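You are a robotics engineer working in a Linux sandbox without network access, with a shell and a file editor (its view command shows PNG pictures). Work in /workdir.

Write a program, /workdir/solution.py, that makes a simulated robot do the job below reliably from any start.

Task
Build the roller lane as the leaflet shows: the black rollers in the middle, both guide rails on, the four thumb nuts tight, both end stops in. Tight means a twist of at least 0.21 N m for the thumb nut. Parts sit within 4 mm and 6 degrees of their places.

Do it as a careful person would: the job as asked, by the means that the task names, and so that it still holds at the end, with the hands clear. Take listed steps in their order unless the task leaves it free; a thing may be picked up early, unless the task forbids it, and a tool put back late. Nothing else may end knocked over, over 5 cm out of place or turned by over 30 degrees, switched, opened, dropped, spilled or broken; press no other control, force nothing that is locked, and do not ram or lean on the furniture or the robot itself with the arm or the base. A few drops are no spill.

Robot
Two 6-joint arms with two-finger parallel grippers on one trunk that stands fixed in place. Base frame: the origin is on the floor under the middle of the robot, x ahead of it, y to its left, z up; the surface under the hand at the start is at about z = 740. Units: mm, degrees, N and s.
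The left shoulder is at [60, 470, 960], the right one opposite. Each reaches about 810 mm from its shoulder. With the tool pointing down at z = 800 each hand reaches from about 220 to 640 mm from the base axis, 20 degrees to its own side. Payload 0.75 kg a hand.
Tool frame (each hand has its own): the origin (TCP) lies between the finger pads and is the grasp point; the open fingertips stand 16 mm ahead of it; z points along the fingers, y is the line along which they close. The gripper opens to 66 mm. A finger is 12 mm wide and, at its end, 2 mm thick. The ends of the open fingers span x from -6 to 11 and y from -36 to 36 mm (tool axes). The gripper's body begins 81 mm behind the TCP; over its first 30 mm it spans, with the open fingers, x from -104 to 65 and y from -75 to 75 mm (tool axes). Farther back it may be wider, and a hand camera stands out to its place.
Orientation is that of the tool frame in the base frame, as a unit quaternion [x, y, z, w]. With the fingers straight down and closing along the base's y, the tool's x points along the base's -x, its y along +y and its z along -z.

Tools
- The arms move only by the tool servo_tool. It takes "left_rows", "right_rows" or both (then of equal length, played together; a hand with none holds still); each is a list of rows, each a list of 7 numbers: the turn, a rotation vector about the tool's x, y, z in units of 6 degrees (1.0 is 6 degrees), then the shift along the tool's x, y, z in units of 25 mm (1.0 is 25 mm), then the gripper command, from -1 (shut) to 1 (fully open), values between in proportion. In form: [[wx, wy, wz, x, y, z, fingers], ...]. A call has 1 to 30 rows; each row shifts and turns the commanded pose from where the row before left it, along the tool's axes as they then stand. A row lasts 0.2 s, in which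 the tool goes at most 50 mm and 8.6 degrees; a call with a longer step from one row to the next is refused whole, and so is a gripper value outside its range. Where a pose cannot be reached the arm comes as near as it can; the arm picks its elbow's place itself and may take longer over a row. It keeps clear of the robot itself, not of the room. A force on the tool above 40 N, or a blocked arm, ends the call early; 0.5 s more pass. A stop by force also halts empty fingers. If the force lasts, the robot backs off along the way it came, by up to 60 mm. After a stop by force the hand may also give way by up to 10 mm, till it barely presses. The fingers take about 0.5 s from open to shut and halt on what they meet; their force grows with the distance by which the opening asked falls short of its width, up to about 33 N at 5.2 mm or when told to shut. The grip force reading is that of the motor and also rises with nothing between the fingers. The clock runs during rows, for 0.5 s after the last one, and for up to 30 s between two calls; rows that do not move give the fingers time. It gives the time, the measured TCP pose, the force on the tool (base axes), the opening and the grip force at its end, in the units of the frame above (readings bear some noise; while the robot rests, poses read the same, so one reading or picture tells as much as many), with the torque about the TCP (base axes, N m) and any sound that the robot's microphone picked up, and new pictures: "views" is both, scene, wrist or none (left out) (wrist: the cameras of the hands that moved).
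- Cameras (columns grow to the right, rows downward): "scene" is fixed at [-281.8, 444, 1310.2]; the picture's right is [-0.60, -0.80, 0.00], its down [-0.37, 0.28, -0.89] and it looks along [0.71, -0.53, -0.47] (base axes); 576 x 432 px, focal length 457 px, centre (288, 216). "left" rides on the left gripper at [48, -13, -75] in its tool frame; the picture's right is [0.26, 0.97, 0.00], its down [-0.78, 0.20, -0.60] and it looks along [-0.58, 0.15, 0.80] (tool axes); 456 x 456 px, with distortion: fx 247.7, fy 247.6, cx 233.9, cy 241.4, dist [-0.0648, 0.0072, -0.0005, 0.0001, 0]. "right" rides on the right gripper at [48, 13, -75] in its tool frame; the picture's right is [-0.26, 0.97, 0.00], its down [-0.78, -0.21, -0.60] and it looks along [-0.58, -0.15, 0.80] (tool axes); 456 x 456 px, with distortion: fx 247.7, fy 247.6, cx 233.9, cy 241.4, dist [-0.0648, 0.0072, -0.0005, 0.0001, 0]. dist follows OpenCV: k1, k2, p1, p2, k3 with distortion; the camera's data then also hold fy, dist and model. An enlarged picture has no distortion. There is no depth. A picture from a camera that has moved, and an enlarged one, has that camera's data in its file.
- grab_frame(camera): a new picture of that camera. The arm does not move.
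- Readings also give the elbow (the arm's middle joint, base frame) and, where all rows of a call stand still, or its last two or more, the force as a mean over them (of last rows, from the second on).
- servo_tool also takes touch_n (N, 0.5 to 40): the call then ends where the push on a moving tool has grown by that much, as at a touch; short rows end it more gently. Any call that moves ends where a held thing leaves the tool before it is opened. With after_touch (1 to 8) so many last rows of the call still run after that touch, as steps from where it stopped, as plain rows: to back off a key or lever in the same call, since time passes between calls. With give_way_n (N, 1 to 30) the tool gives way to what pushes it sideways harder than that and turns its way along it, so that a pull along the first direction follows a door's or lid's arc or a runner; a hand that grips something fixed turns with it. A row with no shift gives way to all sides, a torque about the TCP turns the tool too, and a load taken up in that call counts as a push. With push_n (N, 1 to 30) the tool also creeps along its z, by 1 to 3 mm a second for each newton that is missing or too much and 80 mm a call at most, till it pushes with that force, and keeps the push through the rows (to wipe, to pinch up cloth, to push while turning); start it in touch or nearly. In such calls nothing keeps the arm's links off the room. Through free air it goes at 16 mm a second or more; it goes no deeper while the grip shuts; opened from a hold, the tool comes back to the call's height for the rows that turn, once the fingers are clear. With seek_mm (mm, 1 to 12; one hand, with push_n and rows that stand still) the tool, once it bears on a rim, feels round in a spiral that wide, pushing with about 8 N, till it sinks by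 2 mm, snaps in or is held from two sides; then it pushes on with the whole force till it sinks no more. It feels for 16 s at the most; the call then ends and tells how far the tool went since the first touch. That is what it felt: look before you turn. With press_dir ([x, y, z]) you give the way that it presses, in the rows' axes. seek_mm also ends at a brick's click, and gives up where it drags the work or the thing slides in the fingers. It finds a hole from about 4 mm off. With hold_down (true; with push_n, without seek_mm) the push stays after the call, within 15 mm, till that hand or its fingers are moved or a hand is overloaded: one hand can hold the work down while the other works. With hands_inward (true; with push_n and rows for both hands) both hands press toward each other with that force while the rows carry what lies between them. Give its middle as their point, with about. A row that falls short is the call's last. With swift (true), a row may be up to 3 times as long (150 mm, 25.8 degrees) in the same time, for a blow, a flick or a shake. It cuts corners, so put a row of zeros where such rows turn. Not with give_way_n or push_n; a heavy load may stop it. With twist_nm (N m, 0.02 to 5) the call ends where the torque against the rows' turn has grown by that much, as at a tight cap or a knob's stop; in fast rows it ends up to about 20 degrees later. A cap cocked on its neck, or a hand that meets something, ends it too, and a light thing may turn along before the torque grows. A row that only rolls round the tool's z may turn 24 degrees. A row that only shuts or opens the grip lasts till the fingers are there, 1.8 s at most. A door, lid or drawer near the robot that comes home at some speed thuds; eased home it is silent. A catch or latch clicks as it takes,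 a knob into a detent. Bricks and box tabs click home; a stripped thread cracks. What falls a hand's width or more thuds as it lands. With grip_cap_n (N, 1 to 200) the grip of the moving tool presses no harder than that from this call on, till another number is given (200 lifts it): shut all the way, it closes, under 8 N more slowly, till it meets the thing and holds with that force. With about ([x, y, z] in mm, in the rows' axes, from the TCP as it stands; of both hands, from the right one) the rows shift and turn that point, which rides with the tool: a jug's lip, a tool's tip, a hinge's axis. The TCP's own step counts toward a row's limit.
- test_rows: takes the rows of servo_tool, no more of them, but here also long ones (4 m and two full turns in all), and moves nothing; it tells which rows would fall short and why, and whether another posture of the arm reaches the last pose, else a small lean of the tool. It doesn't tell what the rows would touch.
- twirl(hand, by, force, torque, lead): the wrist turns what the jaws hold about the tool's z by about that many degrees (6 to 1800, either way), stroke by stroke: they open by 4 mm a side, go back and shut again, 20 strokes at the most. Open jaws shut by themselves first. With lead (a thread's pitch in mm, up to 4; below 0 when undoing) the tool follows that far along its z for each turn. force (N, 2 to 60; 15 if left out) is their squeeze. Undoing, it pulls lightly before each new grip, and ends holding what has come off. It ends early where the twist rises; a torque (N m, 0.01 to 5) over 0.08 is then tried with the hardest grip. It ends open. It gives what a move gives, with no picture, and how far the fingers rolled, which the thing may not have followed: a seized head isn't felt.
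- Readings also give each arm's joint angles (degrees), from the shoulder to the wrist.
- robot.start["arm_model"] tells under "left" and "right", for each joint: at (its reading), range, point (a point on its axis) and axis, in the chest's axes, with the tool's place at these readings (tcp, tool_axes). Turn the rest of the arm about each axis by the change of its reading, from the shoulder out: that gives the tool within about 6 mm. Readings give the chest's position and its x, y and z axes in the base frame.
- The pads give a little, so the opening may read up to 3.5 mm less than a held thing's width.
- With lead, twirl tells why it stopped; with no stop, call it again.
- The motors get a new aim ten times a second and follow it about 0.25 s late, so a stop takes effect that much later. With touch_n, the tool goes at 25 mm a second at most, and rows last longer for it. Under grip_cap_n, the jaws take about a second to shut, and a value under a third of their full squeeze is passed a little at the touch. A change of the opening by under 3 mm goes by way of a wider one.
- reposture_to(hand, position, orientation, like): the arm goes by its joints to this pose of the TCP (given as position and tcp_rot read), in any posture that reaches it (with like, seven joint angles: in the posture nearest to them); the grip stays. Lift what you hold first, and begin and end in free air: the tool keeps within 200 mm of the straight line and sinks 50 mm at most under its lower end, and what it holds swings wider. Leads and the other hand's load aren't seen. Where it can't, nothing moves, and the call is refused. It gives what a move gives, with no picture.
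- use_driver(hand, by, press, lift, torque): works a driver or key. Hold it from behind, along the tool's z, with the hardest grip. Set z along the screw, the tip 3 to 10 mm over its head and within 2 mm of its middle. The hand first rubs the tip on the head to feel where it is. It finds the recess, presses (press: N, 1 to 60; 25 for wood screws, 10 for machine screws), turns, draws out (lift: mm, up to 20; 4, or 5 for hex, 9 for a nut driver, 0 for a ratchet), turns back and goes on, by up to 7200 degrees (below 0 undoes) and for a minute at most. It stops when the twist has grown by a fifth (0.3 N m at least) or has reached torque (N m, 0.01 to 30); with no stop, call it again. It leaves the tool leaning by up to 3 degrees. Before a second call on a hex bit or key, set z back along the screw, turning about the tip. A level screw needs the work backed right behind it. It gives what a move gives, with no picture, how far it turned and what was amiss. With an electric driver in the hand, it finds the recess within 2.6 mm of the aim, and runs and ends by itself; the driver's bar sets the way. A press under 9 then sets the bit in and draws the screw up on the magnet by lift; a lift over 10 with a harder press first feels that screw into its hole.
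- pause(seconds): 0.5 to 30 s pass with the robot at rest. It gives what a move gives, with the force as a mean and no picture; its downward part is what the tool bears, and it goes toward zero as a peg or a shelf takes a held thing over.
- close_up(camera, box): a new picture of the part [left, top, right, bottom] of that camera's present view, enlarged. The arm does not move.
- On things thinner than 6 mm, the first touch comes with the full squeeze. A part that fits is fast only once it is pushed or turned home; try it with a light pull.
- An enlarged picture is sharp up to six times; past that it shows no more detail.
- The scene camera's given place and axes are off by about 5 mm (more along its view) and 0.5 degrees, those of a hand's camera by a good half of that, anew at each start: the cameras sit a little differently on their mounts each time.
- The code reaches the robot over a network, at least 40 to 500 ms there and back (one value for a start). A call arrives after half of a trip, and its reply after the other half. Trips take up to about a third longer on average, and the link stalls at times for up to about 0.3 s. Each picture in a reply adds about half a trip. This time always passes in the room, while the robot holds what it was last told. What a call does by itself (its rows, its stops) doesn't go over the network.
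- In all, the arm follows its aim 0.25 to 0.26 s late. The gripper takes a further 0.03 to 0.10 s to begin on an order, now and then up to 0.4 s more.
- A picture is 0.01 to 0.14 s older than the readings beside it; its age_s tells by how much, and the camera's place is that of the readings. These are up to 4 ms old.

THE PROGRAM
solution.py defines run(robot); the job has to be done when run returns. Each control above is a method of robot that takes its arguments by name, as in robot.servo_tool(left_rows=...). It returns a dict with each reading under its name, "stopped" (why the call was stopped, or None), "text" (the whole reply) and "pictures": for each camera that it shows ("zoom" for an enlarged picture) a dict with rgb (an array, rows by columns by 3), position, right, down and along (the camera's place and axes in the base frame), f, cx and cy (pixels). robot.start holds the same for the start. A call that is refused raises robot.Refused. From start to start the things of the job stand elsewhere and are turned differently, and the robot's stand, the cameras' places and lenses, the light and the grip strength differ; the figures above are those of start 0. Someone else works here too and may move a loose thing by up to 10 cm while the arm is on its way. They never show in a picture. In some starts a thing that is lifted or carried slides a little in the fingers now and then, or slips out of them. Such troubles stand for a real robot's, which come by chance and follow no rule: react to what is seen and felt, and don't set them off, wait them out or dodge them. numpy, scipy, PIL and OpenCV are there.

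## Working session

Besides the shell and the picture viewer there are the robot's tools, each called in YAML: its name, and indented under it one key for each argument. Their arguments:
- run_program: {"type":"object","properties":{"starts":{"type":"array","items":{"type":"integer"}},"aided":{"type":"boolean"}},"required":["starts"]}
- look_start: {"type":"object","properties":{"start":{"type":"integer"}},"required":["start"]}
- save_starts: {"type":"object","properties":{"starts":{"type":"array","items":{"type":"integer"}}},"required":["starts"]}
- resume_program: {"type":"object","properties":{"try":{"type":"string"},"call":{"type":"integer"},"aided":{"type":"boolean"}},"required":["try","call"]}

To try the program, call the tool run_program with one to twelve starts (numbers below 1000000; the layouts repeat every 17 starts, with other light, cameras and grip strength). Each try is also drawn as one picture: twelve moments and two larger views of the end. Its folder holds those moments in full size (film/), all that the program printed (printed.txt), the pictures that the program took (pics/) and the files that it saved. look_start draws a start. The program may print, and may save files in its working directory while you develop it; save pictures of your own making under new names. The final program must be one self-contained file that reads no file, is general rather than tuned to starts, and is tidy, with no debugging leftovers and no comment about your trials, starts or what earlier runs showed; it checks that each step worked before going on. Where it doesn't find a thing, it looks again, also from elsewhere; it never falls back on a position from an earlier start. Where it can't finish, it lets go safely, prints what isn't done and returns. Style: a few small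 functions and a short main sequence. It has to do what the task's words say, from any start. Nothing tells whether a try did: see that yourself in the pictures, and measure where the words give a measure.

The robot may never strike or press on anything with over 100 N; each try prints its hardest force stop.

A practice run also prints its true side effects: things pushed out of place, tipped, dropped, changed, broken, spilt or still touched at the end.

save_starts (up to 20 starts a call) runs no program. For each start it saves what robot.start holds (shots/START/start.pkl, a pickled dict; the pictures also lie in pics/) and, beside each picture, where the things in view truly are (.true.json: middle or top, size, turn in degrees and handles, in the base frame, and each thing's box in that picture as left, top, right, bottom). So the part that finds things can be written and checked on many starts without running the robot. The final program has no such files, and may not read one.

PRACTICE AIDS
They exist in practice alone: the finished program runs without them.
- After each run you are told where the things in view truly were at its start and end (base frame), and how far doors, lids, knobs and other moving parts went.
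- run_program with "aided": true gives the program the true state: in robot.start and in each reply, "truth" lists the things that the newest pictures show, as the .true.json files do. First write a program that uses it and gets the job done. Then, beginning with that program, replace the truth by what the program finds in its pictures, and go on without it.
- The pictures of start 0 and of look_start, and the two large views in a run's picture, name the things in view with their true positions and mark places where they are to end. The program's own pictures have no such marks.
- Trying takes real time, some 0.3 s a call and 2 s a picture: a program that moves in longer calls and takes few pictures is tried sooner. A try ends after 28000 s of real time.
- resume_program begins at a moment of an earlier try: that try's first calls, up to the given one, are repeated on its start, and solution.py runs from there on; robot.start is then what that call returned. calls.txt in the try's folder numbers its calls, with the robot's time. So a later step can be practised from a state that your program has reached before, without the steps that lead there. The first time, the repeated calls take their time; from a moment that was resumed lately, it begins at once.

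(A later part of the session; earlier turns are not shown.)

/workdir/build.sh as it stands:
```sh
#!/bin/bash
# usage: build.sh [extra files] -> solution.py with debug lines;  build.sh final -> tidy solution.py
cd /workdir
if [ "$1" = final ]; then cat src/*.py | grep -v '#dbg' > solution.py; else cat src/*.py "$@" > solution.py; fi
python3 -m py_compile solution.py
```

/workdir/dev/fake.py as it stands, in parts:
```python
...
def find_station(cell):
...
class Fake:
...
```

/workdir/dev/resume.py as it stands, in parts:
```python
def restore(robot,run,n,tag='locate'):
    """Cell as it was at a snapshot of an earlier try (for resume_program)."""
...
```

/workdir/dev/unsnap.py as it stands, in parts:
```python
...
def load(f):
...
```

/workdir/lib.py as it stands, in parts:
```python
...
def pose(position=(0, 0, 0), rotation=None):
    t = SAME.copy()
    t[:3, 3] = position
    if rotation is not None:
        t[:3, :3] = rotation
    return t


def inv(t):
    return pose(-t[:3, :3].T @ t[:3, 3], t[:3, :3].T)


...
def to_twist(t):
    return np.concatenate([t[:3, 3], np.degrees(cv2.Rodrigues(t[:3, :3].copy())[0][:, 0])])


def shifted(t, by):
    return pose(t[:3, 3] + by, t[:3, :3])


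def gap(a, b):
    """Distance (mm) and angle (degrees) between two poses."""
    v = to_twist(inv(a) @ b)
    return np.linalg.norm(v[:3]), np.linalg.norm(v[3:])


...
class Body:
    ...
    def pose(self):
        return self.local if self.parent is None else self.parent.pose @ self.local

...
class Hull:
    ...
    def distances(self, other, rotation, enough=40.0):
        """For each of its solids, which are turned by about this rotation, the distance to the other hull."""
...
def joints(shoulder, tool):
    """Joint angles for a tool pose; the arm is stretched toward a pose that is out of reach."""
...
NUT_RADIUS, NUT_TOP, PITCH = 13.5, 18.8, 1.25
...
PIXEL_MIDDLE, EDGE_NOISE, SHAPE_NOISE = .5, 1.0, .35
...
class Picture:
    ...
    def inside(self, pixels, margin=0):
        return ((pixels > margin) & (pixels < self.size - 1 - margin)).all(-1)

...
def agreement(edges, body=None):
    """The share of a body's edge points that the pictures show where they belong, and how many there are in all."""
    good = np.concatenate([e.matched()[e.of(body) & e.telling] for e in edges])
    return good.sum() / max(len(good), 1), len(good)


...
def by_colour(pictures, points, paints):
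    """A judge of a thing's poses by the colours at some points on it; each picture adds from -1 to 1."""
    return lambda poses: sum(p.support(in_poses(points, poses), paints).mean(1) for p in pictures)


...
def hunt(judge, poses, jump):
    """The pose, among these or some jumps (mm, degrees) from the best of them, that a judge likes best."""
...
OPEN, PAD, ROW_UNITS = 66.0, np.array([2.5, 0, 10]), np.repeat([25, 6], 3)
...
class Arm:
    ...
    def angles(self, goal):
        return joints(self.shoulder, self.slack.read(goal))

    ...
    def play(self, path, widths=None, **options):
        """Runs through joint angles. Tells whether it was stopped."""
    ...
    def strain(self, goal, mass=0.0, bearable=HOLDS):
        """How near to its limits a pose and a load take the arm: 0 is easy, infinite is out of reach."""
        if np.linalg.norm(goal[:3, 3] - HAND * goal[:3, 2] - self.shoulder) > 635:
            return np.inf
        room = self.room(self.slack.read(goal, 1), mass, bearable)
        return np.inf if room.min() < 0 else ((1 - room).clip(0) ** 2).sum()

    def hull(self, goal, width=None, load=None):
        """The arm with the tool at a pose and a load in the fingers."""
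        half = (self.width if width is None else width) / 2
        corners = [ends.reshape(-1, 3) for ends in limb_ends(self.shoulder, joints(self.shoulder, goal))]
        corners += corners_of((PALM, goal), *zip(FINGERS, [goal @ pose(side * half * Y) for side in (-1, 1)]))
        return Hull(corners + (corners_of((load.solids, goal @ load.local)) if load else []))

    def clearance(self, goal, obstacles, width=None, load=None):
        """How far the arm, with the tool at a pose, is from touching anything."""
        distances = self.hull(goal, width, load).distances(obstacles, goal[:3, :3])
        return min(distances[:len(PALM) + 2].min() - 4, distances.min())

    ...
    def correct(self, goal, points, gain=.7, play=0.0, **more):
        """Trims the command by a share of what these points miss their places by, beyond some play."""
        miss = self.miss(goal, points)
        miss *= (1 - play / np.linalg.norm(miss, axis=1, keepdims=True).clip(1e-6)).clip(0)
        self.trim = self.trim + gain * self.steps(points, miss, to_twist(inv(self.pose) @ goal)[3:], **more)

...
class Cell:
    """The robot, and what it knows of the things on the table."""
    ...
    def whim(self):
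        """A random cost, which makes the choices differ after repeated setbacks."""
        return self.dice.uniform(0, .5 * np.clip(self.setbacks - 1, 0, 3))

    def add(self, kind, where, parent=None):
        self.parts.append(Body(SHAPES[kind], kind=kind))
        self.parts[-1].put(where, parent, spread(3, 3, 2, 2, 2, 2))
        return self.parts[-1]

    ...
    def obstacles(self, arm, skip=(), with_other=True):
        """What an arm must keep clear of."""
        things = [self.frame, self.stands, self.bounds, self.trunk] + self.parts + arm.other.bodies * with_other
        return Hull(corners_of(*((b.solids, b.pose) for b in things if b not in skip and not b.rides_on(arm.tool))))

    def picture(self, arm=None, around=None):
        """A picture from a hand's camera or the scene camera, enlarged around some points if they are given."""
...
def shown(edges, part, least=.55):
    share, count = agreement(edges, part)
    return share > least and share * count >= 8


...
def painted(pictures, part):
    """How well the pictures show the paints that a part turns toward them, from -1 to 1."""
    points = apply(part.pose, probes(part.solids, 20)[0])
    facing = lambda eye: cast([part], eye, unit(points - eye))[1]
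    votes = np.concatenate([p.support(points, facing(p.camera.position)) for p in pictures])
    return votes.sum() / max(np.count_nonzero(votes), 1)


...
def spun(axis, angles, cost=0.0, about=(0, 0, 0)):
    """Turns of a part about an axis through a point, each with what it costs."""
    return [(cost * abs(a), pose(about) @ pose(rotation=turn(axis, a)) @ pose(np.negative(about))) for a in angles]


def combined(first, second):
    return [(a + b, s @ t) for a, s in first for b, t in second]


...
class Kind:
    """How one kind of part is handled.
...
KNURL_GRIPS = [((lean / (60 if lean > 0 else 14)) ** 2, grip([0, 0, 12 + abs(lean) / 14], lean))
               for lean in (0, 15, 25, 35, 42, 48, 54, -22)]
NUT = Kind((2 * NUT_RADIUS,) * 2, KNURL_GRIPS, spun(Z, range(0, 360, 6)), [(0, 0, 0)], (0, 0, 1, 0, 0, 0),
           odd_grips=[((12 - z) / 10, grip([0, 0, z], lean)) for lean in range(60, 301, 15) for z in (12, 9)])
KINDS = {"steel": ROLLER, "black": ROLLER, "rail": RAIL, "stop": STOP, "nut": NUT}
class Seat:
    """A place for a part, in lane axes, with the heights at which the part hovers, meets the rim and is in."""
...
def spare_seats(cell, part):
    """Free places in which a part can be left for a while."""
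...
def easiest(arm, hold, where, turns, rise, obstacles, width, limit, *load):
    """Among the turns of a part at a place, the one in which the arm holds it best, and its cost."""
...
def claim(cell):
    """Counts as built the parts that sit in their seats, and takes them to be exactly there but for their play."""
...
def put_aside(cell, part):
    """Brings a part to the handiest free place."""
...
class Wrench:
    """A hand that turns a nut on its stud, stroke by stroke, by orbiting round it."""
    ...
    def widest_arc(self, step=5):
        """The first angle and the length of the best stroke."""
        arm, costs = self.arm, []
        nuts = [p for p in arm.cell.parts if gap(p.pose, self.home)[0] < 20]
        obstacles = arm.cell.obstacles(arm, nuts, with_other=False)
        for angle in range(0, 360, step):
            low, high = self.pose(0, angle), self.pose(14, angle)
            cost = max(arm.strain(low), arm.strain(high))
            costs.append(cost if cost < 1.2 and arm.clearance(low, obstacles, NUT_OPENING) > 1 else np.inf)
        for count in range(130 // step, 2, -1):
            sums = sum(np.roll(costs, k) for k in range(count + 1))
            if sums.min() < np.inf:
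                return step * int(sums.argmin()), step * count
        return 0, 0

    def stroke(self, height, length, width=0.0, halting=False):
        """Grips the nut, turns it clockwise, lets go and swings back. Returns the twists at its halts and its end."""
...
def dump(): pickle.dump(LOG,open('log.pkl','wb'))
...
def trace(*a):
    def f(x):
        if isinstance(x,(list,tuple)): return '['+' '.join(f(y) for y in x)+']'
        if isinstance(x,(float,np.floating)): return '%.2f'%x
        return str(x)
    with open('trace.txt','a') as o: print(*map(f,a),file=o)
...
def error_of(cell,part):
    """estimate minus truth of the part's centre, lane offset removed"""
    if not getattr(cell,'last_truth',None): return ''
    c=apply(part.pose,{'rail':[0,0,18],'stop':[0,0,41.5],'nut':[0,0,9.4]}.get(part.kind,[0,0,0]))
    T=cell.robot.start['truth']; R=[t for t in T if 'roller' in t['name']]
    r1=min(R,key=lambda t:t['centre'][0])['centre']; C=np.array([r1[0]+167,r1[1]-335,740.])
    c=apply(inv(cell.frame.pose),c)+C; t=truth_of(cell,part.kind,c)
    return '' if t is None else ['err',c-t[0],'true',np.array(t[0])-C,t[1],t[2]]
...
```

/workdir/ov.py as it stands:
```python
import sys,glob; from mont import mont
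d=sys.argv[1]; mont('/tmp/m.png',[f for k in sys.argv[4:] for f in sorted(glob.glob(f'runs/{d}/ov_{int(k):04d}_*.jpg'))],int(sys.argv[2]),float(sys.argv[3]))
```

```bash
cd /workdir && python3 ov.py 040_start410 2 1.5 449 467; grep -E "^MOVE|TROUBLE|denied|know|END" runs/040_start401/trace.txt | cut -c1-200 | head -70; cat dev/t_far2.py
```

```text
   know rail [-150.54   34.43   -0.94] [ -0.62   0.11 -93.65] 
   know rail [-223.81   -7.95    0.58] [  0.53   1.35 -88.3 ] 
   know nut [-184.08 -228.08   -1.07] [ 0.16 -0.37  0.06] 
   know nut [-132.75 -422.45   -0.67] [  -0.09    0.52 -121.19] 
   know nut [-189.15 -436.68   -1.6 ] [   0.12   -0.17 -178.6 ] 
   know rail [-150.59   34.35   -0.36] [  0.02   0.15 -93.51] 
   know rail [-223.84   -9.07    0.59] [ -0.11   0.86 -88.35] 
   know nut [-183.75 -228.77   -1.46] [ 0.06 -0.72  0.01] 
   know nut [-132.72 -422.89   -0.93] [   0.06    0.72 -121.19] 
   know nut [-189.21 -437.61   -1.87] [  -0.1     0.07 -178.53] 
   know nut [28.34  4.6  -1.17] [  -0.19    0.29 -120.06] 
MOVE left nut [579.8   52.51 738.83] -> table [-210.  468.    0.] cost 0.66 grip -1.96 25.00 tilt 0.00 call 34
denied nut [579.8   52.51 738.83] 0.00 90
TROUBLE things are not where they were call 39
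   know rail [-151.15   33.56    1.63] [ -1.04   0.87 -93.51] 
   know rail [-223.71   -9.19    0.34] [ -0.42   0.27 -88.38] 
   know nut [-184.29 -226.97   -1.03] [-0.03 -0.72  0.05] 
   know nut [-133.58 -421.23   -0.7 ] [  -0.02    0.45 -121.19] 
   know nut [-189.97 -434.1    -1.24] [  -0.24   -0.32 -178.56] 
   know nut [-36.8  -62.9    0.15] [-0.44  0.67 53.57] 
TROUBLE there is no place to leave the nut call 49
TROUBLE there is no place to leave the nut call 49
TROUBLE there is no place to leave the nut call 49
TROUBLE there is no place to leave the nut call 49
TROUBLE there is no place to leave the nut call 49
TROUBLE there is no place to leave the nut call 49
TROUBLE there is no place to leave the nut call 49
END calls 53 cpu 171.23 MB 320
import sys,os; sys.path.insert(0,'/workdir/dev'); os.makedirs('/tmp/fake/x',exist_ok=True); os.chdir('/tmp/fake/x')
import numpy as np
from fake import S,Fake
v=list(map(int,sys.argv[1].split(':'))); f=Fake(v[0],v[1:]); cell=S.Cell(f); S.find_station(cell)
cell.squeeze=22
p=[p for p in cell.parts if p.kind=='nut'][int(sys.argv[2])]; print(p.position)
for arm in cell.arms:
  ob=cell.obstacles(arm,[p],with_other=False)
  for c,hold in S.NUT.grips:
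    for _,t in S.NUT.turns:
        tool=p.pose@t@hold; r=arm.room(tool,0,S.LIFTS)
        if r.min()>-.3: print(arm.name,np.degrees(np.arcsin(hold[0,2])).round(),S.to_twist(t)[5].round(),tool[:3,2],S.joints(arm.shoulder,tool).round(),r.argmin(),r.min().round(2),arm.hull(tool,40).distances(ob,tool[:3,:3]).round())
```

View /tmp/m.png

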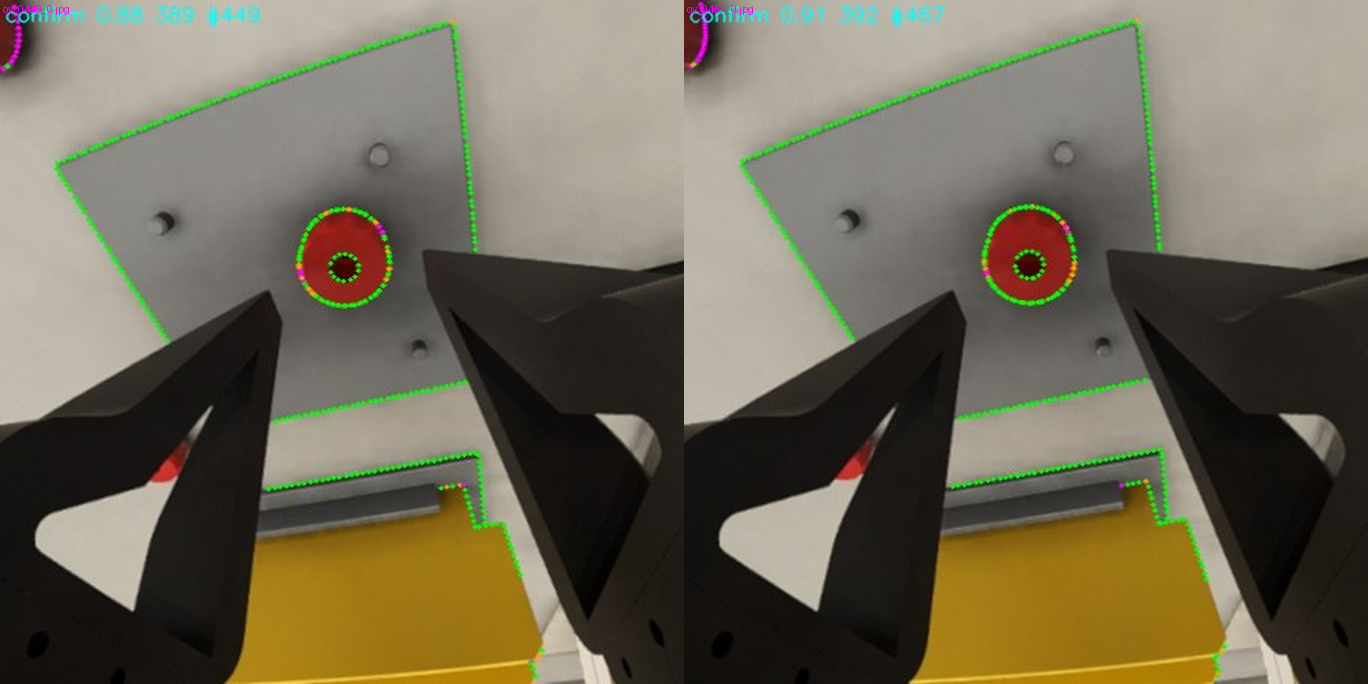

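```bash
cd /workdir && cat > dev/t_map.py <<'E'
import sys; sys.path.insert(0,'/workdir/dev')
from unsnap import *
import time
cell,pics,part,d=load('runs/040_start401/snap_0049_confirm.pkl'); cell.squeeze=22
nut=min((p for p in cell.parts if p.kind=='nut'),key=lambda p:S.gap(p.pose,cell.frame.pose)[0])
print(cell.frame.position,nut.position)
mode=sys.argv[1]; shift=float(sys.argv[2])
cell.frame.local=S.shifted(cell.frame.local,shift*S.X)
cell.parts=[p for p in cell.parts if p.parent is cell.frame or p is nut]
if mode=='rock':
    rocks=[(abs(a)*.1,S.shifted(S.spun(S.X,[a],0,(0,0,12))[0][1],abs(a)/6*S.Z)) for a in (0,8,-8,15,-15)]
    S.NUT.picks=S.combined(S.NUT.turns,rocks)
t0=time.time()
for x in range(60,-61,-12):
    row=''
    for y in range(120,-121,-15):
        nut.local=cell.frame.pose@S.pose([x,y,0]); c='.'
        for arm in cell.arms:
            ob=cell.obstacles(arm,[nut],with_other=False)
            for cost,hold in S.NUT.grips:
                if c=='.' and S.easiest(arm,hold,nut.pose,S.NUT.picks,35,ob,40,6,.02,S.LIFTS)[1] is not None: c=arm.name[0]
        row+=c
    print('%4d'%x,row,flush=True)
print(time.time()-t0)
E
(timeout 550 python3 dev/t_map.py now 0 > /tmp/a.txt; timeout 200 python3 dev/t_map.py now 50 >> /tmp/a.txt) & timeout 550 python3 dev/t_map.py rock 0 > /tmp/b.txt; wait; cat /tmp/a.txt /tmp/b.txt; grep -h "know nut" runs/035_start302/trace.txt | head -4;  grep -h "know nut" runs/040_start404/trace.txt | head -8
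```

```text
[551.46  47.91 740.  ] [514.83 -15.09 740.09]
  60 .lllllllllllrrrr.
  48 .lllllllllllllrr.
  36 llllllllllllllrrr
  24 lllllllllllllllrr
  12 lllllllllllllllrr
   0 llllllllllllllllr
 -12 lllllllllllllllrr
 -24 llllllllllllllrrr
 -36 llllllllllll..rrr
 -48 .lllllll.........
 -60 .llll............
52.71097946166992
[551.46  47.91 740.  ] [514.83 -15.09 740.09]
  60 .llllllll......r.
  48 .lllllllll...rrr.
  36 llllllllll...rrrr
  24 lllllllllll..rrrr
  12 lllllllllll.rrrrr
   0 llllllllllllrrrrr
 -12 lllllllllll....rr
 -24 lllllllll......rr
 -36 llll..l..........
 -48 .lll.............
 -60 .................
51.280009508132935
[551.46  47.91 740.  ] [514.83 -15.09 740.09]
  60 llllllllllllllrrr
  48 lllllllllllllllrr
  36 lllllllllllllllrr
  24 llllllllllllllllr
  12 llllllllllllllllr
   0 llllllllllllllllr
 -12 llllllllllllllllr
 -24 llllllllllllllrrr
 -36 llllllllllllllrrr
 -48 lllllllllll.rrrrr
 -60 lllllll..........
137.5004529953003
   know nut [-209.34 -208.29   -0.63] [ 0.26  0.1  -0.13] [err [-0.33  0.67 -0.23] true [-209. -209.    9.] 87.00 0]
   know nut [-182.24 -456.19   -0.74] [   0.36    0.23 -179.94] [err [ 0.72 -1.21 -0.35] true [-183. -455.    9.] -35.00 0]
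   know nut [-146.8  -213.75   -1.08] [ -0.11  -0.1  120.83] [err [ 0.19  0.25 -0.68] true [-147. -214.    9.] -17.00 0]
   know nut [-209.18 -208.67   -0.96] [ 0.15 -0.15 -0.09] [err [-0.21  0.31 -0.56] true [-209. -209.    9.] 87.00 0]
   know nut [-209.24 -208.12   -1.05] [ 0.47  0.07 -0.12] 
   know nut [-182.04 -456.48   -1.1 ] [   0.34    0.21 -120.09] 
   know nut [-146.49 -213.63   -1.65] [-0.21 -0.23 66.09] 
   know nut [-209.15 -208.8    -1.01] [ 0.18 -0.2  -0.18] 
   know nut [-182.24 -456.96   -1.21] [   0.23    0.37 -120.1 ] 
   know nut [-146.71 -214.16   -0.97] [-0.31 -0.34 66.01] 
   know nut [-0.15 19.14 -0.79] [ 0.1   0.4  60.01] 
   know nut [-209.71 -209.87   -0.59] [ 0.37 -0.15 -0.14] 
```

```bash
cd /workdir && python3 - <<'E'
import sys; sys.path.insert(0,'/workdir/dev')
from unsnap import *
cell,pics,part,d=load('runs/040_start402/snap_0693_locate.pkl')
print(S.to_twist(part.local), S.to_twist(S.inv(part.local)), part.position)
arm=cell.right
seats=S.spare_seats(cell,part); print(len(seats))
s=seats[3]; ob=cell.obstacles(arm,[part],with_other=False)
for c,t in s.turns[::6]:
    tool=cell.frame.pose@s.local@t@S.inv(part.local); print(arm.strain(tool),arm.hull(tool,37).distances(ob,tool[:3,:3]).round(1))
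E
cat > dev/an_lag.py <<'E'
import glob,re,numpy as np
R={}
for f in sorted(glob.glob('runs/03[2-5]_*/trace.txt')+glob.glob('runs/04*_*/trace.txt')):
    kind=None; lags=[]
    for l in open(f):
        if l.startswith('MOVE'): kind=l.split()[2]; lags=[]; name=l.split('->')[1].split('[')[0]; n=l.split()[-1]
        if l.startswith('   down'): lags.append(float(l.split()[5]))
        if (l.startswith('PLACED') or 'does not go in' in l) and lags: R.setdefault(kind,[]).append((max(lags),f.split('/')[1],name,n,l[:7])); lags=[]
for k,v in R.items():
    v.sort(reverse=True); print(k,len(v),np.percentile([x[0] for x in v],[50,90,97])); [print('   ',x) for x in v[:6]]
E
python3 dev/an_lag.py
```

```text
[   4.29   -0.13   16.37   -0.1  -177.92   -0.81] [  3.7   -0.02  16.52   0.1  177.92   0.81] [ 409.63 -216.46  833.46]
33
1.0818204623853581e-06 [ 85.8 107.9  33.6  78.8  80.9  84.5  -0.5  41.1  59.   62.4  -0.1  41.7  59.6  62.9]
0.0 [ 85.7 109.1  25.6  58.   20.4  57.6  -0.5  41.1  53.7  59.8  -0.1  41.7  49.6  54.2]
0.0 [ 85.6 109.3  49.   56.2  -2.5  46.6  -0.5  41.1  59.   74.2  -0.1  41.7  58.6  66. ]
0.06920195076662518 [ 85.5 108.5  48.6  55.6  -2.8  47.2  -0.5  41.1  58.4  65.7  -0.1  41.7  59.6  75. ]
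inf [ 85.6 106.9  24.4  56.4  18.6  58.6  -0.5  41.1  48.9  53.3  -0.1  41.7  54.6  61. ]
0.07384765729623805 [ 85.7 105.2  31.9  75.8  78.5  83.   -0.5  41.1  59.   61.6  -0.1  41.7  59.6  63.8]
0.0 [ 85.8 104.   31.1  64.3  64.1  49.   -0.5  41.1  54.4  58.6  -0.1  41.7  48.9  56.6]
0.00027640784420247507 [ 85.8 103.8  59.5  69.4  37.3  37.5  -0.5  41.1  59.   74.3  -0.1  41.7  57.9  67.1]
0.0038689687768407414 [ 85.9 104.7  59.8  70.6  27.2  38.1  -0.5  41.1  57.7  66.7  -0.1  41.7  59.6  74.8]
0.0031469123781179796 [ 85.9 106.2  32.7  67.5  36.1  50.4  -0.5  41.1  48.2  55.4  -0.1  41.7  55.3  59.8]
steel 97 [2.7   4.04  5.184]
    (20.0, '035_start308', ' steel roller 4 ', '193', 'PLACED ')
    (6.0, '032_start129', ' steel roller 1 ', '72', 'PLACED ')
    (5.8, '040_start406', ' steel roller 1 ', '67', 'PLACED ')
    (5.1, '032_start134', ' steel roller 4 ', '190', 'PLACED ')
    (4.6, '032_start133', ' steel roller 1 ', '28', 'PLACED ')
    (4.4, '034_start214', ' steel roller 1 ', '89', 'PLACED ')
black 109 [2.2 3.5 4.3]
    (5.8, '032_start119', ' black roller 2 ', '95', 'PLACED ')
    (5.0, '035_start306', ' black roller 2 ', '98', 'PLACED ')
    (5.0, '032_start121', ' black roller 2 ', '100', 'PLACED ')
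    (4.3, '033_start136', ' black roller 2 ', '152', 'PLACED ')
    (4.3, '032_start130', ' black roller 2 ', '96', 'PLACED ')
    (4.2, '034_start209', ' black roller 3 ', '186', 'PLACED ')
rail 113 [1.    2.88  4.504]
    (20.0, '033_start148', ' near guide rail ', '550', 'TROUBLE')
    (20.0, '033_start148', ' near guide rail ', '492', 'TROUBLE')
    (11.1, '033_start146', ' far guide rail ', '340', 'PLACED ')
    (4.9, '040_start409', ' far guide rail ', '256', 'PLACED ')
    (3.8, '033_start142', ' far guide rail ', '428', 'PLACED ')
    (3.7, '032_start120', ' near guide rail ', '306', 'PLACED ')
nut 269 [1.6 2.7 3.4]
    (20.0, '040_start402', ' near right thumb nut ', '641', 'TROUBLE')
    (20.0, '040_start402', ' near right thumb nut ', '568', 'TROUBLE')
    (18.0, '040_start402', ' near right thumb nut ', '610', 'TROUBLE')
    (6.0, '035_start307', ' far left thumb nut ', '651', 'PLACED ')
    (5.2, '034_start205', ' far left thumb nut ', '613', 'PLACED ')
    (4.4, '033_start137', ' table ', '534', 'PLACED ')
stop 99 [1.9 2.8 3.4]
    (9.7, '032_start127', ' right end stop ', '1051', 'PLACED ')
    (3.8, '040_start410', ' right end stop ', '1065', 'PLACED ')
    (3.4, '040_start411', ' right end stop ', '995', 'PLACED ')
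    (3.4, '040_start406', ' right end stop ', '897', 'PLACED ')
    (3.3, '040_start406', ' left end stop ', '841', 'PLACED ')
    (3.1, '032_start134', ' left end stop ', '867', 'PLACED ')
```

```bash
cd /workdir && f(){ awk -v n="call $2\$" '$0~"^MOVE" && $0~n {f=1} f&&/^MOVE|down|PLACED|TROUBLE|in hand|STOP/{print} f&&/PLACED|TROUBLE/{exit}' runs/$1/trace.txt | cut -c1-170; }; f 035_start308 193; f 033_start146 340;  f 032_start127 1051
```

```text
MOVE left steel [372.35 242.87 771.  ] -> steel roller 4 [  0.  112.5  54.5] cost 0.79 grip 5.00 -15.00 tilt 24.00 call 193
in hand [err [ 0.17 -0.47  0.75] true [  0. 113.  96.] -90.00 90]
   down 36.0 h 38.4 lag 0.1 stalls 0 [-0.12  1.49 -0.13  1.91]
   down 30.0 h 29.3 lag 2.4 stalls 0 [ 0.26 -0.75  0.26 -1.58]
   down 24.0 h 25.8 lag -0.7 stalls 0 [-0.11  1.03 -0.11  0.2 ]
   down 18.1 h 19.9 lag 1.8 stalls 0 [0.92 0.35 0.92 0.42]
   down 15.2 h 15.0 lag 1.8 stalls 0 [ 1.39 -0.86  1.39 -0.78]
   down 15.2 h 12.6 lag -0.1 stalls 0 [ 1.71 -1.48  1.71 -1.03]
   down 15.2 h 12.7 lag -2.6 stalls 0 [-1.36 -1.31 -1.36 -1.51]
   down 15.2 h 11.7 lag -2.5 stalls 0 [ 1.42 -1.38  1.41 -1.8 ]
   down 15.2 h 11.8 lag -2.5 stalls 0 [ 0.55 -1.27  0.55 -1.53]
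   down 15.2 h 13.3 lag -2.5 stalls 0 [-1.8   0.13 -1.81  0.66]
   down 12.7 h 12.9 lag -1.9 stalls 0 [-1.62 -0.24 -1.62  0.34]
   down 10.2 h 12.3 lag 0.2 stalls 0 [-0.86 -0.5  -0.86 -0.4 ]
   down 7.7 h 12.8 lag 2.1 stalls 0 [-2.22 -0.07 -2.23  0.53]
   down 5.2 h 12.7 lag 5.1 stalls 0 [-2.23 -0.   -2.24  0.3 ]
   down 2.7 h 12.5 lag 7.5 stalls 0 [-2.11 -0.17 -2.11  0.03]
   down 0.2 h 12.4 lag 9.8 stalls 0 [-2.21 -0.08 -2.21  0.13]
   down -2.3 h 12.3 lag 12.2 stalls 0 [-2.24 -0.01 -2.24  0.27]
   down -4.8 h 12.3 lag 14.6 stalls 0 [-2.26  0.09 -2.26  0.08]
   down -7.3 h 12.3 lag 17.1 stalls 0 [-2.12  0.06 -2.12  0.25]
   down -9.8 h 12.0 lag 19.6 stalls 0 [-2.28  0.28 -2.28  0.04]
   down -12.3 h 11.7 lag 20.0 stalls 0 [-2.61  0.15 -2.61  0.37]
   down -14.8 h 11.4 lag 20.0 stalls 0 [-2.48  0.23 -2.49  0.95]
   down -16.6 h 11.3 lag 20.0 stalls 1 [-2.3   0.24 -2.3   0.64]
   down -16.7 h 4.0 lag 20.0 stalls 0 [-0.28 -0.34 -0.28 -0.91]
   down -19.2 h 4.0 lag 20.0 stalls 0 [-0.11 -0.43 -0.11 -0.93]
   down -21.7 h 3.9 lag 20.0 stalls 0 [-0.35 -0.61 -0.35 -0.68]
   down -24.1 h 3.8 lag 20.0 stalls 1 [-0.52 -0.62 -0.52 -0.76]
   down -24.2 h 2.3 lag 20.0 stalls 0 [-2.75 -0.25 -2.75 -0.13]
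   down -25.7 h 2.3 lag 20.0 stalls 1 [-2.76 -0.21 -2.76 -0.09]
PLACED steel roller 4 [1.16 -0.66 0] [err [ 0.44 -0.45  0.68] true [  1. 112.  54.] -90.00 90]
MOVE left rail [387.42 -84.92 741.26] -> far guide rail [90.  0. 60.] cost 4.15 grip -59.51 40.00 tilt 9.00 call 340
in hand [err [0.26 0.23 0.25] true [ 86.   1. 123.] -90.00 9]
   down 34.0 h 40.1 lag 2.6 stalls 0 [-1.43 -1.57 -2.39 -1.57]
   down 28.0 h 39.1 lag 6.1 stalls 0 [-1.96 -0.93 -4.2  -0.95]
   down 22.0 h 26.2 lag 11.1 stalls 0 [-0.61 -1.33 -1.89 -1.33]
   down 22.0 h 26.0 lag 4.2 stalls 0 [-0.62 -1.32 -1.9  -1.33]
   down 22.0 h 25.6 lag 4.0 stalls 0 [-1.22 -1.26 -0.06 -1.26]
   down 22.0 h 25.3 lag 3.6 stalls 0 [-0.54 -1.27 -1.75 -1.28]
   down 22.0 h 24.9 lag 3.3 stalls 0 [-0.48 -1.14 -2.3  -1.15]
   down 22.0 h 24.1 lag 2.9 stalls 0 [-0.28 -1.14 -2.14 -1.14]
   down 19.5 h 23.7 lag 2.1 stalls 0 [-0.63 -0.98 -1.53 -0.98]
   down 17.0 h 23.6 lag 4.2 stalls 0 [-0.8  -0.81 -1.43 -0.81]
   down 14.5 h 21.7 lag 6.6 stalls 0 [-1.54  0.09 -2.32  0.09]
   down 12.0 h 19.1 lag 6.6 stalls 0 [-1.   -0.05 -2.49 -0.06]
   down 9.5 h 17.8 lag 6.6 stalls 0 [-1.17 -0.48 -2.1  -0.48]
   down 7.0 h 17.0 lag 6.6 stalls 0 [-1.32 -0.21 -1.32 -0.22]
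   down 4.5 h 14.2 lag 6.6 stalls 0 [-1.71 -0.45 -1.6  -0.46]
   down 2.0 h 13.7 lag 6.6 stalls 0 [-1.71 -0.45 -1.62 -0.45]
   down -0.5 h 12.3 lag 6.6 stalls 0 [-1.47 -0.21 -2.36 -0.22]
   down -2.3 h 12.1 lag 6.6 stalls 1 [-1.37 -0.11 -2.27 -0.11]
   down -2.5 h 11.3 lag 6.6 stalls 0 [-1.44  0.54 -0.67  0.54]
   down -3.3 h 11.1 lag 6.6 stalls 1 [-0.89  0.7  -1.1   0.69]
PLACED far guide rail [4.96 20.18 11.63] [err [ 0.09 -0.23 -0.3 ] true [89.  0. 92.] -89.00 11]
MOVE right stop [ 541.03 -177.25  796.48] -> right end stop [   0.  -190.    12.5] cost 0.01 grip 1.69 -0.46 tilt 0.00 call 1051
in hand [err [ 0.45  0.32 -0.02] true [   0. -190.  116.] 90.00 1]
   down 56.3 h 62.7 lag 1.4 stalls 0 [-0.78 -0.4  -0.77 -0.23]
   down 50.9 h 60.6 lag 6.4 stalls 0 [-2.09 -1.14 -2.06 -0.88]
   down 46.6 h 46.9 lag 9.7 stalls 0 [1.39 0.13 1.39 0.43]
   down 44.1 h 44.0 lag 9.7 stalls 0 [1.4  1.59 1.41 1.24]
   down 41.6 h 39.5 lag 9.7 stalls 0 [ 1.01  0.3   1.01 -0.29]
   down 39.1 h 36.7 lag 9.7 stalls 0 [ 1.92  0.45  1.92 -0.44]
   down 36.6 h 34.6 lag 9.7 stalls 0 [ 2.22 -0.05  2.23  0.02]
   down 34.1 h 34.3 lag 9.7 stalls 0 [-0.9  -0.37 -0.9   0.36]
   down 31.6 h 30.4 lag 9.7 stalls 0 [-1.3  -0.2  -1.29  0.61]
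   down 29.1 h 29.0 lag 9.7 stalls 0 [-0.89  0.65 -0.89  0.18]
   down 26.6 h 28.6 lag 9.7 stalls 0 [-1.81  0.34 -1.8  -0.11]
   down 24.1 h 24.6 lag 9.7 stalls 0 [-0.48  0.18 -0.47  0.44]
   down 21.6 h 23.7 lag 9.7 stalls 0 [-1.19 -0.13 -1.18  0.15]
   down 19.1 h 21.2 lag 9.7 stalls 0 [-1.18 -0.21 -1.18  0.42]
   down 16.6 h 18.6 lag 9.7 stalls 0 [-0.67 -0.31 -0.67 -0.27]
   down 14.1 h 16.3 lag 9.7 stalls 0 [-0.27 -0.66 -0.26 -0.91]
   down 11.6 h 10.6 lag 9.7 stalls 0 [ 1.67  0.03  1.67 -0.19]
   down 9.1 h 9.5 lag 9.7 stalls 0 [1.78 0.38 1.78 0.45]
   down 6.6 h 7.1 lag 9.7 stalls 0 [1.58 0.73 1.58 0.51]
   down 4.1 h 4.8 lag 9.7 stalls 0 [-0.56 -0.74 -0.56 -0.25]
   down 1.6 h 3.8 lag 9.7 stalls 0 [-1.36 -0.06 -1.36  0.12]
   down -0.9 h 1.7 lag 9.7 stalls 0 [-1.15  0.13 -1.15  0.33]
   down -3.4 h 1.4 lag 9.7 stalls 0 [-1.35  0.14 -1.35  0.34]
   down -5.9 h 1.3 lag 9.7 stalls 0 [-1.46  0.37 -1.45 -0.07]
   down -8.4 h 1.2 lag 9.7 stalls 0 [-1.77 -0.31 -1.76 -0.42]
   down -10.9 h 1.1 lag 9.7 stalls 0 [-1.67 -0.73 -1.67 -0.81]
   down -13.4 h 1.1 lag 9.7 stalls 0 [-1.88 -0.94 -1.87 -0.99]
   down -15.9 h 1.1 lag 9.7 stalls 0 [-1.98 -0.88 -1.96 -1.23]
   down -16.6 h 1.1 lag 9.7 stalls 1 [-1.98 -0.77 -1.96 -1.13]
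PLACED right end stop [1.71 -0.28 0.07] [err [0.7  0.09 0.68] true [   1. -190.   54.] 90.00 0]
```

```bash
cd /workdir && cat > /tmp/e.py <<'E'
import sys; sys.path.insert(0,'/workdir/dev'); from ed import sub
sub('g_','''    results = [(agreement(edges, part)[0] * shown(edges, part), part.pose)]''','''    results = [(agreement(edges, part)[0] * shown(edges, part, .42), part.pose)]''')
sub('g_','''        results.append((agreement(edges, part)[0] * shown(edges, part), part.pose))''','''        results.append((agreement(edges, part)[0] * shown(edges, part, .42), part.pose))''')
sub('g_','''        yield 0, places[by_colour(pictures, points, paints)(places).argmax()]''','''        yield .5, places[by_colour(pictures, points, paints)(places).argmax()]''')
sub('g_','''        yield 2 * (rank > 0 and not cell.setbacks), found @ rest''','''        yield -.2 * (rank > 0 and not cell.setbacks), found @ rest''')
sub('g_','''        yield 2, hunt(fine,''','''        yield -.2, hunt(fine,''')
sub('g_','''    """The likeliest poses of a missing part: in a seat or a stand, and on the table in each way that it can lie."""''',
 '''    """Poses of a missing part, each with its odds: in a seat or a stand, and on the table in each way it can lie."""''')
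sub('g_','''        for rank, guess in source(''','''        for odds, guess in source(''')
sub('g_','''trace("   candidate", kind, rank,''','''trace("   candidate", kind, odds,''')
sub('g_','''painted(pictures, part) - .1 * rank, part)''','''painted(pictures, part) + odds, part)''')
sub('c_','''    length *= (depth > 15) & picture.inside(pixels, 3)
''','''    length *= (depth > 15) & picture.inside(pixels, 3) & (np.hypot(*((pixels - picture.centre) / picture.f).T) < FIELD)
''')
sub('c_','''PIXEL_MIDDLE, EDGE_NOISE, SHAPE_NOISE = .5, 1.0, .35
''','''PIXEL_MIDDLE, EDGE_NOISE, SHAPE_NOISE = .5, 1.0, .35
# How far from the axis of a lens, in focal lengths, its model is trusted.
FIELD = 1.15
''')
sub('d_','''            self.correct(goal, [PAD], shoulder_cost=2.5)
''','''            self.correct(goal, [PAD], .7 * .9 ** k, shoulder_cost=2.5)
''')
sub('i_','lag = min(before - level, 20)','lag = min(before - level, 10)')
sub('h_','''    return [Seat("table", kind, place, turns=[(cost + max(45 - room, 0) / 20, t) for cost, t in KINDS[kind].turns])
            for place, room in zip(places, rooms) if room > 18]''','''    turns = combined([(up / 2, pose(up * Z)) for up in (0, 5)], KINDS[kind].turns)
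    return [Seat("table", kind, place, turns=[(cost + max(45 - room, 0) / 20, t) for cost, t in turns])
            for place, room in zip(places, rooms) if room > 18]''')
sub('h_','''NUT = Kind((2 * NUT_RADIUS,) * 2, KNURL_GRIPS, spun(Z, range(0, 360, 6)), [(0, 0, 0)], (0, 0, 1, 0, 0, 0),
           odd_grips=[''','''TIPPED = [(cost + 2.5, shifted(t, 10 * abs(t[2, 1]) * Z)) for cost, t in spun(X, (10, -10, 19, -19), .05, (0, 0, 12))]
NUT = Kind((2 * NUT_RADIUS,) * 2, KNURL_GRIPS, spun(Z, range(0, 360, 6)), [(0, 0, 0)], (0, 0, 1, 0, 0, 0),
           [(0, SAME)] + TIPPED,
           [''')
sub('j_','''        self.first, self.length = self.widest_arc()
''','''        self.worth, self.first, self.length = self.best_arc()
''')
sub('j_','''    def widest_arc(self, step=5):
        """The first angle and the length of the best stroke."""''','''    def best_arc(self, step=5):
        """The worth, the first angle and the length of the best stroke: a long one that does not strain the arm."""''')
sub('j_','''        for count in range(130 // step, 2, -1):
            sums = sum(np.roll(costs, k) for k in range(count + 1))
            if sums.min() < np.inf:
                return step * int(sums.argmin()), step * count
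        return 0, 0
''','''        along = np.array([np.roll(costs, k) for k in range(130 // step + 1)]).T
        return max((step * n / (1 + met[:n + 1].max() + met[:n + 1].mean()), step * k, step * n)
                   for k, met in enumerate(along) for n in range(3, len(met)))

    def path(self, height, first, length):
        """Joint angles along a stroke, in steps that the heavy shoulder can follow."""
        at = lambda angle: self.arm.angles(self.pose(max(height - PITCH * angle / 360, 0), first - angle))
        marks = np.linspace(0, length, int(length / 7.5) + 2)
        counts = (np.abs(np.diff([at(angle)[1] for angle in marks])) / 1.6).astype(int) + 1
        return [at(angle) for angle in np.interp(np.arange(counts.sum() + 1), np.r_[0, counts.cumsum()], marks)]
''')
sub('j_','''        angles = np.linspace(first, first - length, int(length / 7.5) + 2)
        path = [arm.angles(self.pose(max(height - PITCH * (first - a) / 360, 0), a)) for a in angles]
''','''        path = self.path(height, first, length)
''')
sub('j_','''        if arm.play(path[-1:] * 3 + path[-2:0:-1] + [arm.angles(again)], wide):''','''        unwound = np.r_[path[-1][:5], arm.q[5]]
        if arm.play([unwound] * 3 + path[-2:0:-1] + [arm.angles(again)], wide):''')
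sub('j_','''        friction = np.mean(self.stroke(height, short, NUT_OPENING, halting=True))''','''        friction = np.mean(self.stroke(8, short, NUT_OPENING, halting=True))''')
sub('j_','''key=lambda o: o[0].length * (1 - cell.whim() / 2) - 15 * o[1])[0]
    if not wrench.length:''','''key=lambda o: o[0].worth / (1 + cell.whim() + o[1] / 8))[0]
    if not wrench.worth:''')
E
python3 /tmp/e.py && ./build.sh dev/tools.py && cp solution.py lib.py && cat dev/t_wr.py && awk 'length>120 && !/#dbg/' src/*.py; grep -n -B1 -A5 "^TIPPED" src/h_hand.py
```

```text
import sys,os; sys.path.insert(0,'/workdir/dev'); os.makedirs('/tmp/fake/x',exist_ok=True); os.chdir('/tmp/fake/x')
import numpy as np
from fake import S,Fake
v=list(map(int,sys.argv[1].split(':'))); f=Fake(v[0],v[1:]); cell=S.Cell(f); S.find_station(cell)
for s in S.ROLLER_SEATS+S.RAIL_SEATS: cell.add(s.kind,cell.frame.pose@s.local,cell.frame)
seat=S.NUT_SEATS[int(sys.argv[2])]; arm=getattr(cell,sys.argv[3]); ob=cell.obstacles(arm,[],with_other=False); home=cell.frame.pose@seat.local
for lean in (42,48,54,60):
    hold=S.grip([0,0,12+lean/14],lean); w=S.Wrench(arm,home,hold); print(lean,w.first,w.length)
    for a in range(0,360,5):
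        lo,hi=w.pose(0,a),w.pose(14,a); c=max(arm.strain(lo),arm.strain(hi))
        if c<np.inf: print('   ',a,round(c,2),round(arm.clearance(lo,ob,40),1),arm.room(lo,0,S.HOLDS).round(1))
54-               for lean in (0, 15, 25, 35, 42, 48, 54, -22)]
55:TIPPED = [(cost + 2.5, shifted(t, 10 * abs(t[2, 1]) * Z)) for cost, t in spun(X, (10, -10, 19, -19), .05, (0, 0, 12))]
56-NUT = Kind((2 * NUT_RADIUS,) * 2, KNURL_GRIPS, spun(Z, range(0, 360, 6)), [(0, 0, 0)], (0, 0, 1, 0, 0, 0),
57-           [(0, SAME)] + TIPPED,
58-           [((12 - z) / 10, grip([0, 0, z], lean)) for lean in range(60, 301, 15) for z in (12, 9)])
59-KINDS = {"steel": ROLLER, "black": ROLLER, "rail": RAIL, "stop": STOP, "nut": NUT}
60-
```

```bash
cd /workdir && cat > dev/t_wr2.py <<'E'
import sys,os; sys.path.insert(0,'/workdir/dev'); os.makedirs('/tmp/fake/x',exist_ok=True); os.chdir('/tmp/fake/x')
import numpy as np
from fake import S,Fake
for n in map(int,sys.argv[1:]):
    f=Fake(n); cell=S.Cell(f); S.find_station(cell)
    for s in S.ROLLER_SEATS+S.RAIL_SEATS: cell.add(s.kind,cell.frame.pose@s.local,cell.frame)
    for seat in S.NUT_SEATS:
        home=cell.frame.pose@seat.local
        options=[(S.Wrench(arm,home,hold),cost) for arm in cell.arms for cost,hold in S.NUT.grips]
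        w=max(options,key=lambda o:o[0].worth/(1+o[1]/8))[0]; Q=np.array(w.path(4,w.first,w.length))
        print(n,seat.name[:10],w.arm.name,w.first,w.length,'lean %.0f worth %.0f rows %d q2 %.0f q1 %.0f q5'%(np.degrees(np.arcsin(w.hold[0,2])),w.worth,len(Q),Q[:,2].min(),Q[:,1].max()),Q[[0,-1],5].round(),flush=True)
E
(python3 dev/t_wr2.py 0 1 2 4 5 > /tmp/a.txt 2>&1 & python3 dev/t_wr2.py 6 8 10 13 14 12 > /tmp/b.txt 2>&1; wait); cat /tmp/a.txt /tmp/b.txt | grep -v "^ "; cat dev/x_roll.py
```

```text
0 far right  right 90 130 lean 15 worth 130 rows 21 q2 48 q1 54 q5 [-71.  76.]
0 near right right 175 130 lean 0 worth 130 rows 19 q2 96 q1 28 q5 [-137.   -7.]
0 far left t left 20 110 lean 35 worth 99 rows 26 q2 42 q1 60 q5 [-76.  76.]
0 near left  left 355 130 lean 0 worth 130 rows 19 q2 76 q1 39 q5 [-42.  88.]
1 far right  right 65 85 lean 42 worth 67 rows 21 q2 39 q1 63 q5 [-68.  69.]
1 near right right 165 130 lean 0 worth 130 rows 19 q2 70 q1 42 q5 [-134.   -4.]
1 far left t left 355 50 lean 48 worth 33 rows 13 q2 37 q1 65 q5 [-53.  52.]
1 near left  left 40 130 lean 15 worth 130 rows 21 q2 48 q1 54 q5 [-88.  60.]
2 far right  right 80 105 lean 25 worth 104 rows 20 q2 46 q1 56 q5 [-74.  62.]
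2 near right right 165 130 lean 0 worth 130 rows 19 q2 93 q1 30 q5 [-136.   -6.]
2 far left t left 355 65 lean 48 worth 41 rows 17 q2 37 q1 65 q5 [-62.  64.]
2 near left  left 35 130 lean 15 worth 130 rows 21 q2 48 q1 54 q5 [-90.  58.]
4 far right  right 80 100 lean 35 worth 93 rows 23 q2 47 q1 57 q5 [-77.  71.]
4 near right right 170 130 lean 0 worth 130 rows 19 q2 85 q1 34 q5 [-135.   -6.]
4 far left t left 10 85 lean 42 worth 63 rows 21 q2 38 q1 64 q5 [-68.  67.]
4 near left  left 355 130 lean 0 worth 130 rows 19 q2 62 q1 46 q5 [-38.  92.]
5 far right  right 160 130 lean 0 worth 130 rows 19 q2 48 q1 54 q5 [-137.   -7.]
5 near right right 170 130 lean 0 worth 130 rows 19 q2 104 q1 23 q5 [-137.   -7.]
5 far left t left 10 95 lean 42 worth 69 rows 27 q2 37 q1 64 q5 [-74.  73.]
5 near left  left 355 130 lean 0 worth 130 rows 19 q2 61 q1 47 q5 [-45.  84.]
6 far right  right 90 110 lean 35 worth 99 rows 26 q2 42 q1 60 q5 [-76.  76.]
6 near right right 185 130 lean 0 worth 130 rows 19 q2 76 q1 39 q5 [-138.   -8.]
6 far left t left 40 130 lean 15 worth 130 rows 21 q2 48 q1 54 q5 [-76.  71.]
6 near left  left 355 130 lean 0 worth 130 rows 19 q2 97 q1 28 q5 [-33.  97.]
8 far right  right 75 90 lean 35 worth 83 rows 22 q2 43 q1 60 q5 [-67.  65.]
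8 near right right 175 130 lean 0 worth 130 rows 19 q2 75 q1 40 q5 [-136.   -6.]
8 far left t left 15 90 lean 35 worth 83 rows 22 q2 43 q1 60 q5 [-65.  67.]
8 near left  left 355 130 lean 0 worth 130 rows 19 q2 75 q1 40 q5 [-34.  96.]
10 far right  right 75 85 lean 42 worth 63 rows 21 q2 38 q1 64 q5 [-67.  68.]
10 near right right 180 130 lean 0 worth 130 rows 19 q2 62 q1 46 q5 [-137.   -7.]
10 far left t left 20 100 lean 35 worth 93 rows 23 q2 47 q1 57 q5 [-71.  77.]
10 near left  left 355 130 lean 0 worth 130 rows 19 q2 85 q1 34 q5 [-29. 100.]
13 far right  right 55 50 lean 48 worth 33 rows 13 q2 37 q1 66 q5 [-52.  53.]
13 near right right 115 130 lean 15 worth 130 rows 20 q2 50 q1 53 q5 [-84.  64.]
13 far left t left 20 85 lean 42 worth 66 rows 21 q2 39 q1 63 q5 [-69.  68.]
13 near left  left 355 130 lean 0 worth 130 rows 19 q2 70 q1 42 q5 [-26. 103.]
14 far right  right 100 115 lean 35 worth 106 rows 27 q2 43 q1 59 q5 [-80.  79.]
14 near right right 190 130 lean 0 worth 130 rows 19 q2 73 q1 41 q5 [-135.   -5.]
14 far left t left 335 130 lean 0 worth 130 rows 19 q2 69 q1 43 q5 [  0. 130.]
14 near left  left 355 130 lean 0 worth 130 rows 19 q2 114 q1 17 q5 [-31.  98.]
12 far right  right 120 130 lean 15 worth 130 rows 21 q2 48 q1 54 q5 [-94.  53.]
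12 near right right 185 130 lean 0 worth 130 rows 19 q2 97 q1 27 q5 [-137.   -8.]
12 far left t left 50 130 lean 15 worth 130 rows 21 q2 49 q1 53 q5 [-93.  56.]
12 near left  left 355 130 lean 0 worth 130 rows 19 q2 97 q1 27 q5 [-42.  87.]

def run(robot):
    RUN,N,ROLL,GX=eval(open('/workdir/dev/roll.txt').read())
    cell=restore(robot,RUN,N,'confirm'); claim(cell); cell.squeeze=30
    seat=RAIL_SEATS[0]
    rolled = spun(X, [ROLL,-ROLL], 0, (0, 0, RAIL_FOOT / 2))
    seat.turns=combined(FLIPS, [(cost ** 2, shifted(t, 12 * abs(t[2, 1]) * Z)) for cost, t in rolled])
    seat.grips=grips_along((GX,),26,(40,),60,60)
    try: carry_out(plan(cell,seat))
    except Exception:
        import traceback; print(traceback.format_exc())
    dump()
```

```bash
cd /workdir && cat > /tmp/e.py <<'E'
import sys; sys.path.insert(0,'/workdir/dev'); from ed import sub
sub('j_','''            cost = max(arm.strain(low), arm.strain(high))
            costs.append(cost if cost < 1.2 and arm.clearance(low, obstacles, NUT_OPENING) > 1 else np.inf)
''','''            cost = max(arm.strain(low), arm.strain(high)) + abs(joints(arm.shoulder, low)[5]) / 4000
            room = arm.clearance(low, obstacles, NUT_OPENING) if cost < 1.25 else 0
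            costs.append(cost + .3 / room if room > 1 else np.inf)
''')
E
python3 /tmp/e.py; sed -i "s/    if not getattr(cell,'last_truth',None): return ''/    if not getattr(cell,'last_truth',None) or not cell.robot.start.get('truth'): return ''/" dev/tools.py
cat > dev/x_tip.py <<'E'

def run(robot):
    cell=restore(robot,'040_start401',49,'confirm'); claim(cell); cell.squeeze=22
    try:
        nut=min((p for p in cell.parts if p.kind=='nut'),key=lambda p:gap(p.pose,cell.frame.pose)[0])
        put_aside(cell,nut)
    except Exception:
        import traceback; print(traceback.format_exc())
    dump()
E
./build.sh dev/tools.py && cp solution.py lib.py && python3 dev/t_wr2.py 2 13 | grep -v "^ "; ./build.sh dev/tools.py dev/resume.py dev/x_tip.py; sed -n 45,52p runs/040_start401/calls.txt | cut -c1-120; ls runs/040_start410/snap_06*
```

```text
2 far right  right 85 110 lean 25 worth 86 rows 23 q2 41 q1 59 q5 [-78.  62.]
2 near right right 110 130 lean 0 worth 113 rows 19 q2 93 q1 30 q5 [-81.  49.]
2 far left t left 355 65 lean 48 worth 36 rows 17 q2 37 q1 65 q5 [-62.  64.]
2 near left  left 15 130 lean 15 worth 114 rows 19 q2 55 q1 51 q5 [-71.  78.]
13 far right  right 55 45 lean 48 worth 29 rows 11 q2 38 q1 65 q5 [-52.  47.]
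13 near right right 115 130 lean 15 worth 114 rows 20 q2 50 q1 53 q5 [-84.  64.]
13 far left t left 20 85 lean 42 worth 56 rows 21 q2 39 q1 63 q5 [-69.  68.]
13 near left  left 20 130 lean 0 worth 113 rows 19 q2 70 q1 42 q5 [-51.  78.]
45 81.9 s grab_frame
46 82.2 s grab_frame
47 86.4 s close_up
48 86.7 s close_up
49 86.9 s close_up
50 117.1 s test_rows
51 121.6 s servo_tool
52 121.8 s test_rows
runs/040_start410/snap_0609_locate.pkl
runs/040_start410/snap_0620_locate.pkl
runs/040_start410/snap_0626_confirm.pkl
runs/040_start410/snap_0628_confirm.pkl
runs/040_start410/snap_0640_locate.pkl
runs/040_start410/snap_0660_locate.pkl
runs/040_start410/snap_0665_locate.pkl
runs/040_start410/snap_0695_locate.pkl
```

resume_program:
  try: "040_start401"
  call: 49
  aided: true

```text
start 401: the program ran to its end; ended at 169 s after 41 calls; force stops 0; side effects: none; picture: runs/041_start401/film.png
truly, at the start (base frame, mm): short steel roller middle [378.0, 385.0, 771.0], turned 180.0 degrees; short rubber roller middle [534.0, 385.0, 771.0], turned 180.0 degrees; short rubber roller middle [612.0, 385.0, 771.0], turned 180.0 degrees; short steel roller middle [456.0, 385.0, 771.0], turned 180.0 degrees; guide rail middle [321.0, 41.0, 758.0], turned -88.0 degrees; guide rail middle [394.0, 84.0, 758.0], turned -93.0 degrees; end stop middle [552.0, -290.0, 786.0], turned 0.0 degrees; end stop middle [608.0, -290.0, 786.0], turned 0.0 degrees; thumb nut middle [360.0, -178.0, 749.0], turned 56.0 degrees; thumb nut middle [355.0, -385.0, 749.0], turned -168.0 degrees; thumb nut middle [411.0, -371.0, 749.0], turned -97.0 degrees; thumb nut middle [572.0, 55.0, 749.0], turned 23.0 degrees
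truly, at the end (base frame, mm): short steel roller middle [378.0, 385.0, 771.0], turned 180.0 degrees; short rubber roller middle [534.0, 385.0, 771.0], turned 180.0 degrees; short rubber roller middle [612.0, 385.0, 771.0], turned 180.0 degrees; short steel roller middle [456.0, 385.0, 771.0], turned 180.0 degrees; guide rail middle [321.0, 41.0, 758.0], turned -88.0 degrees; guide rail middle [394.0, 84.0, 758.0], turned -93.0 degrees; end stop middle [552.0, -290.0, 786.0], turned 0.0 degrees; end stop middle [608.0, -290.0, 786.0], turned 0.0 degrees; thumb nut middle [360.0, -178.0, 749.0], turned 56.0 degrees; thumb nut middle [355.0, -385.0, 749.0], turned -168.0 degrees; thumb nut middle [411.0, -371.0, 749.0], turned -97.0 degrees; thumb nut middle [466.0, -418.0, 749.0], turned 103.0 degrees; leaflet middle [802.0, -64.0, 873.0], turned -83.0 degrees
```

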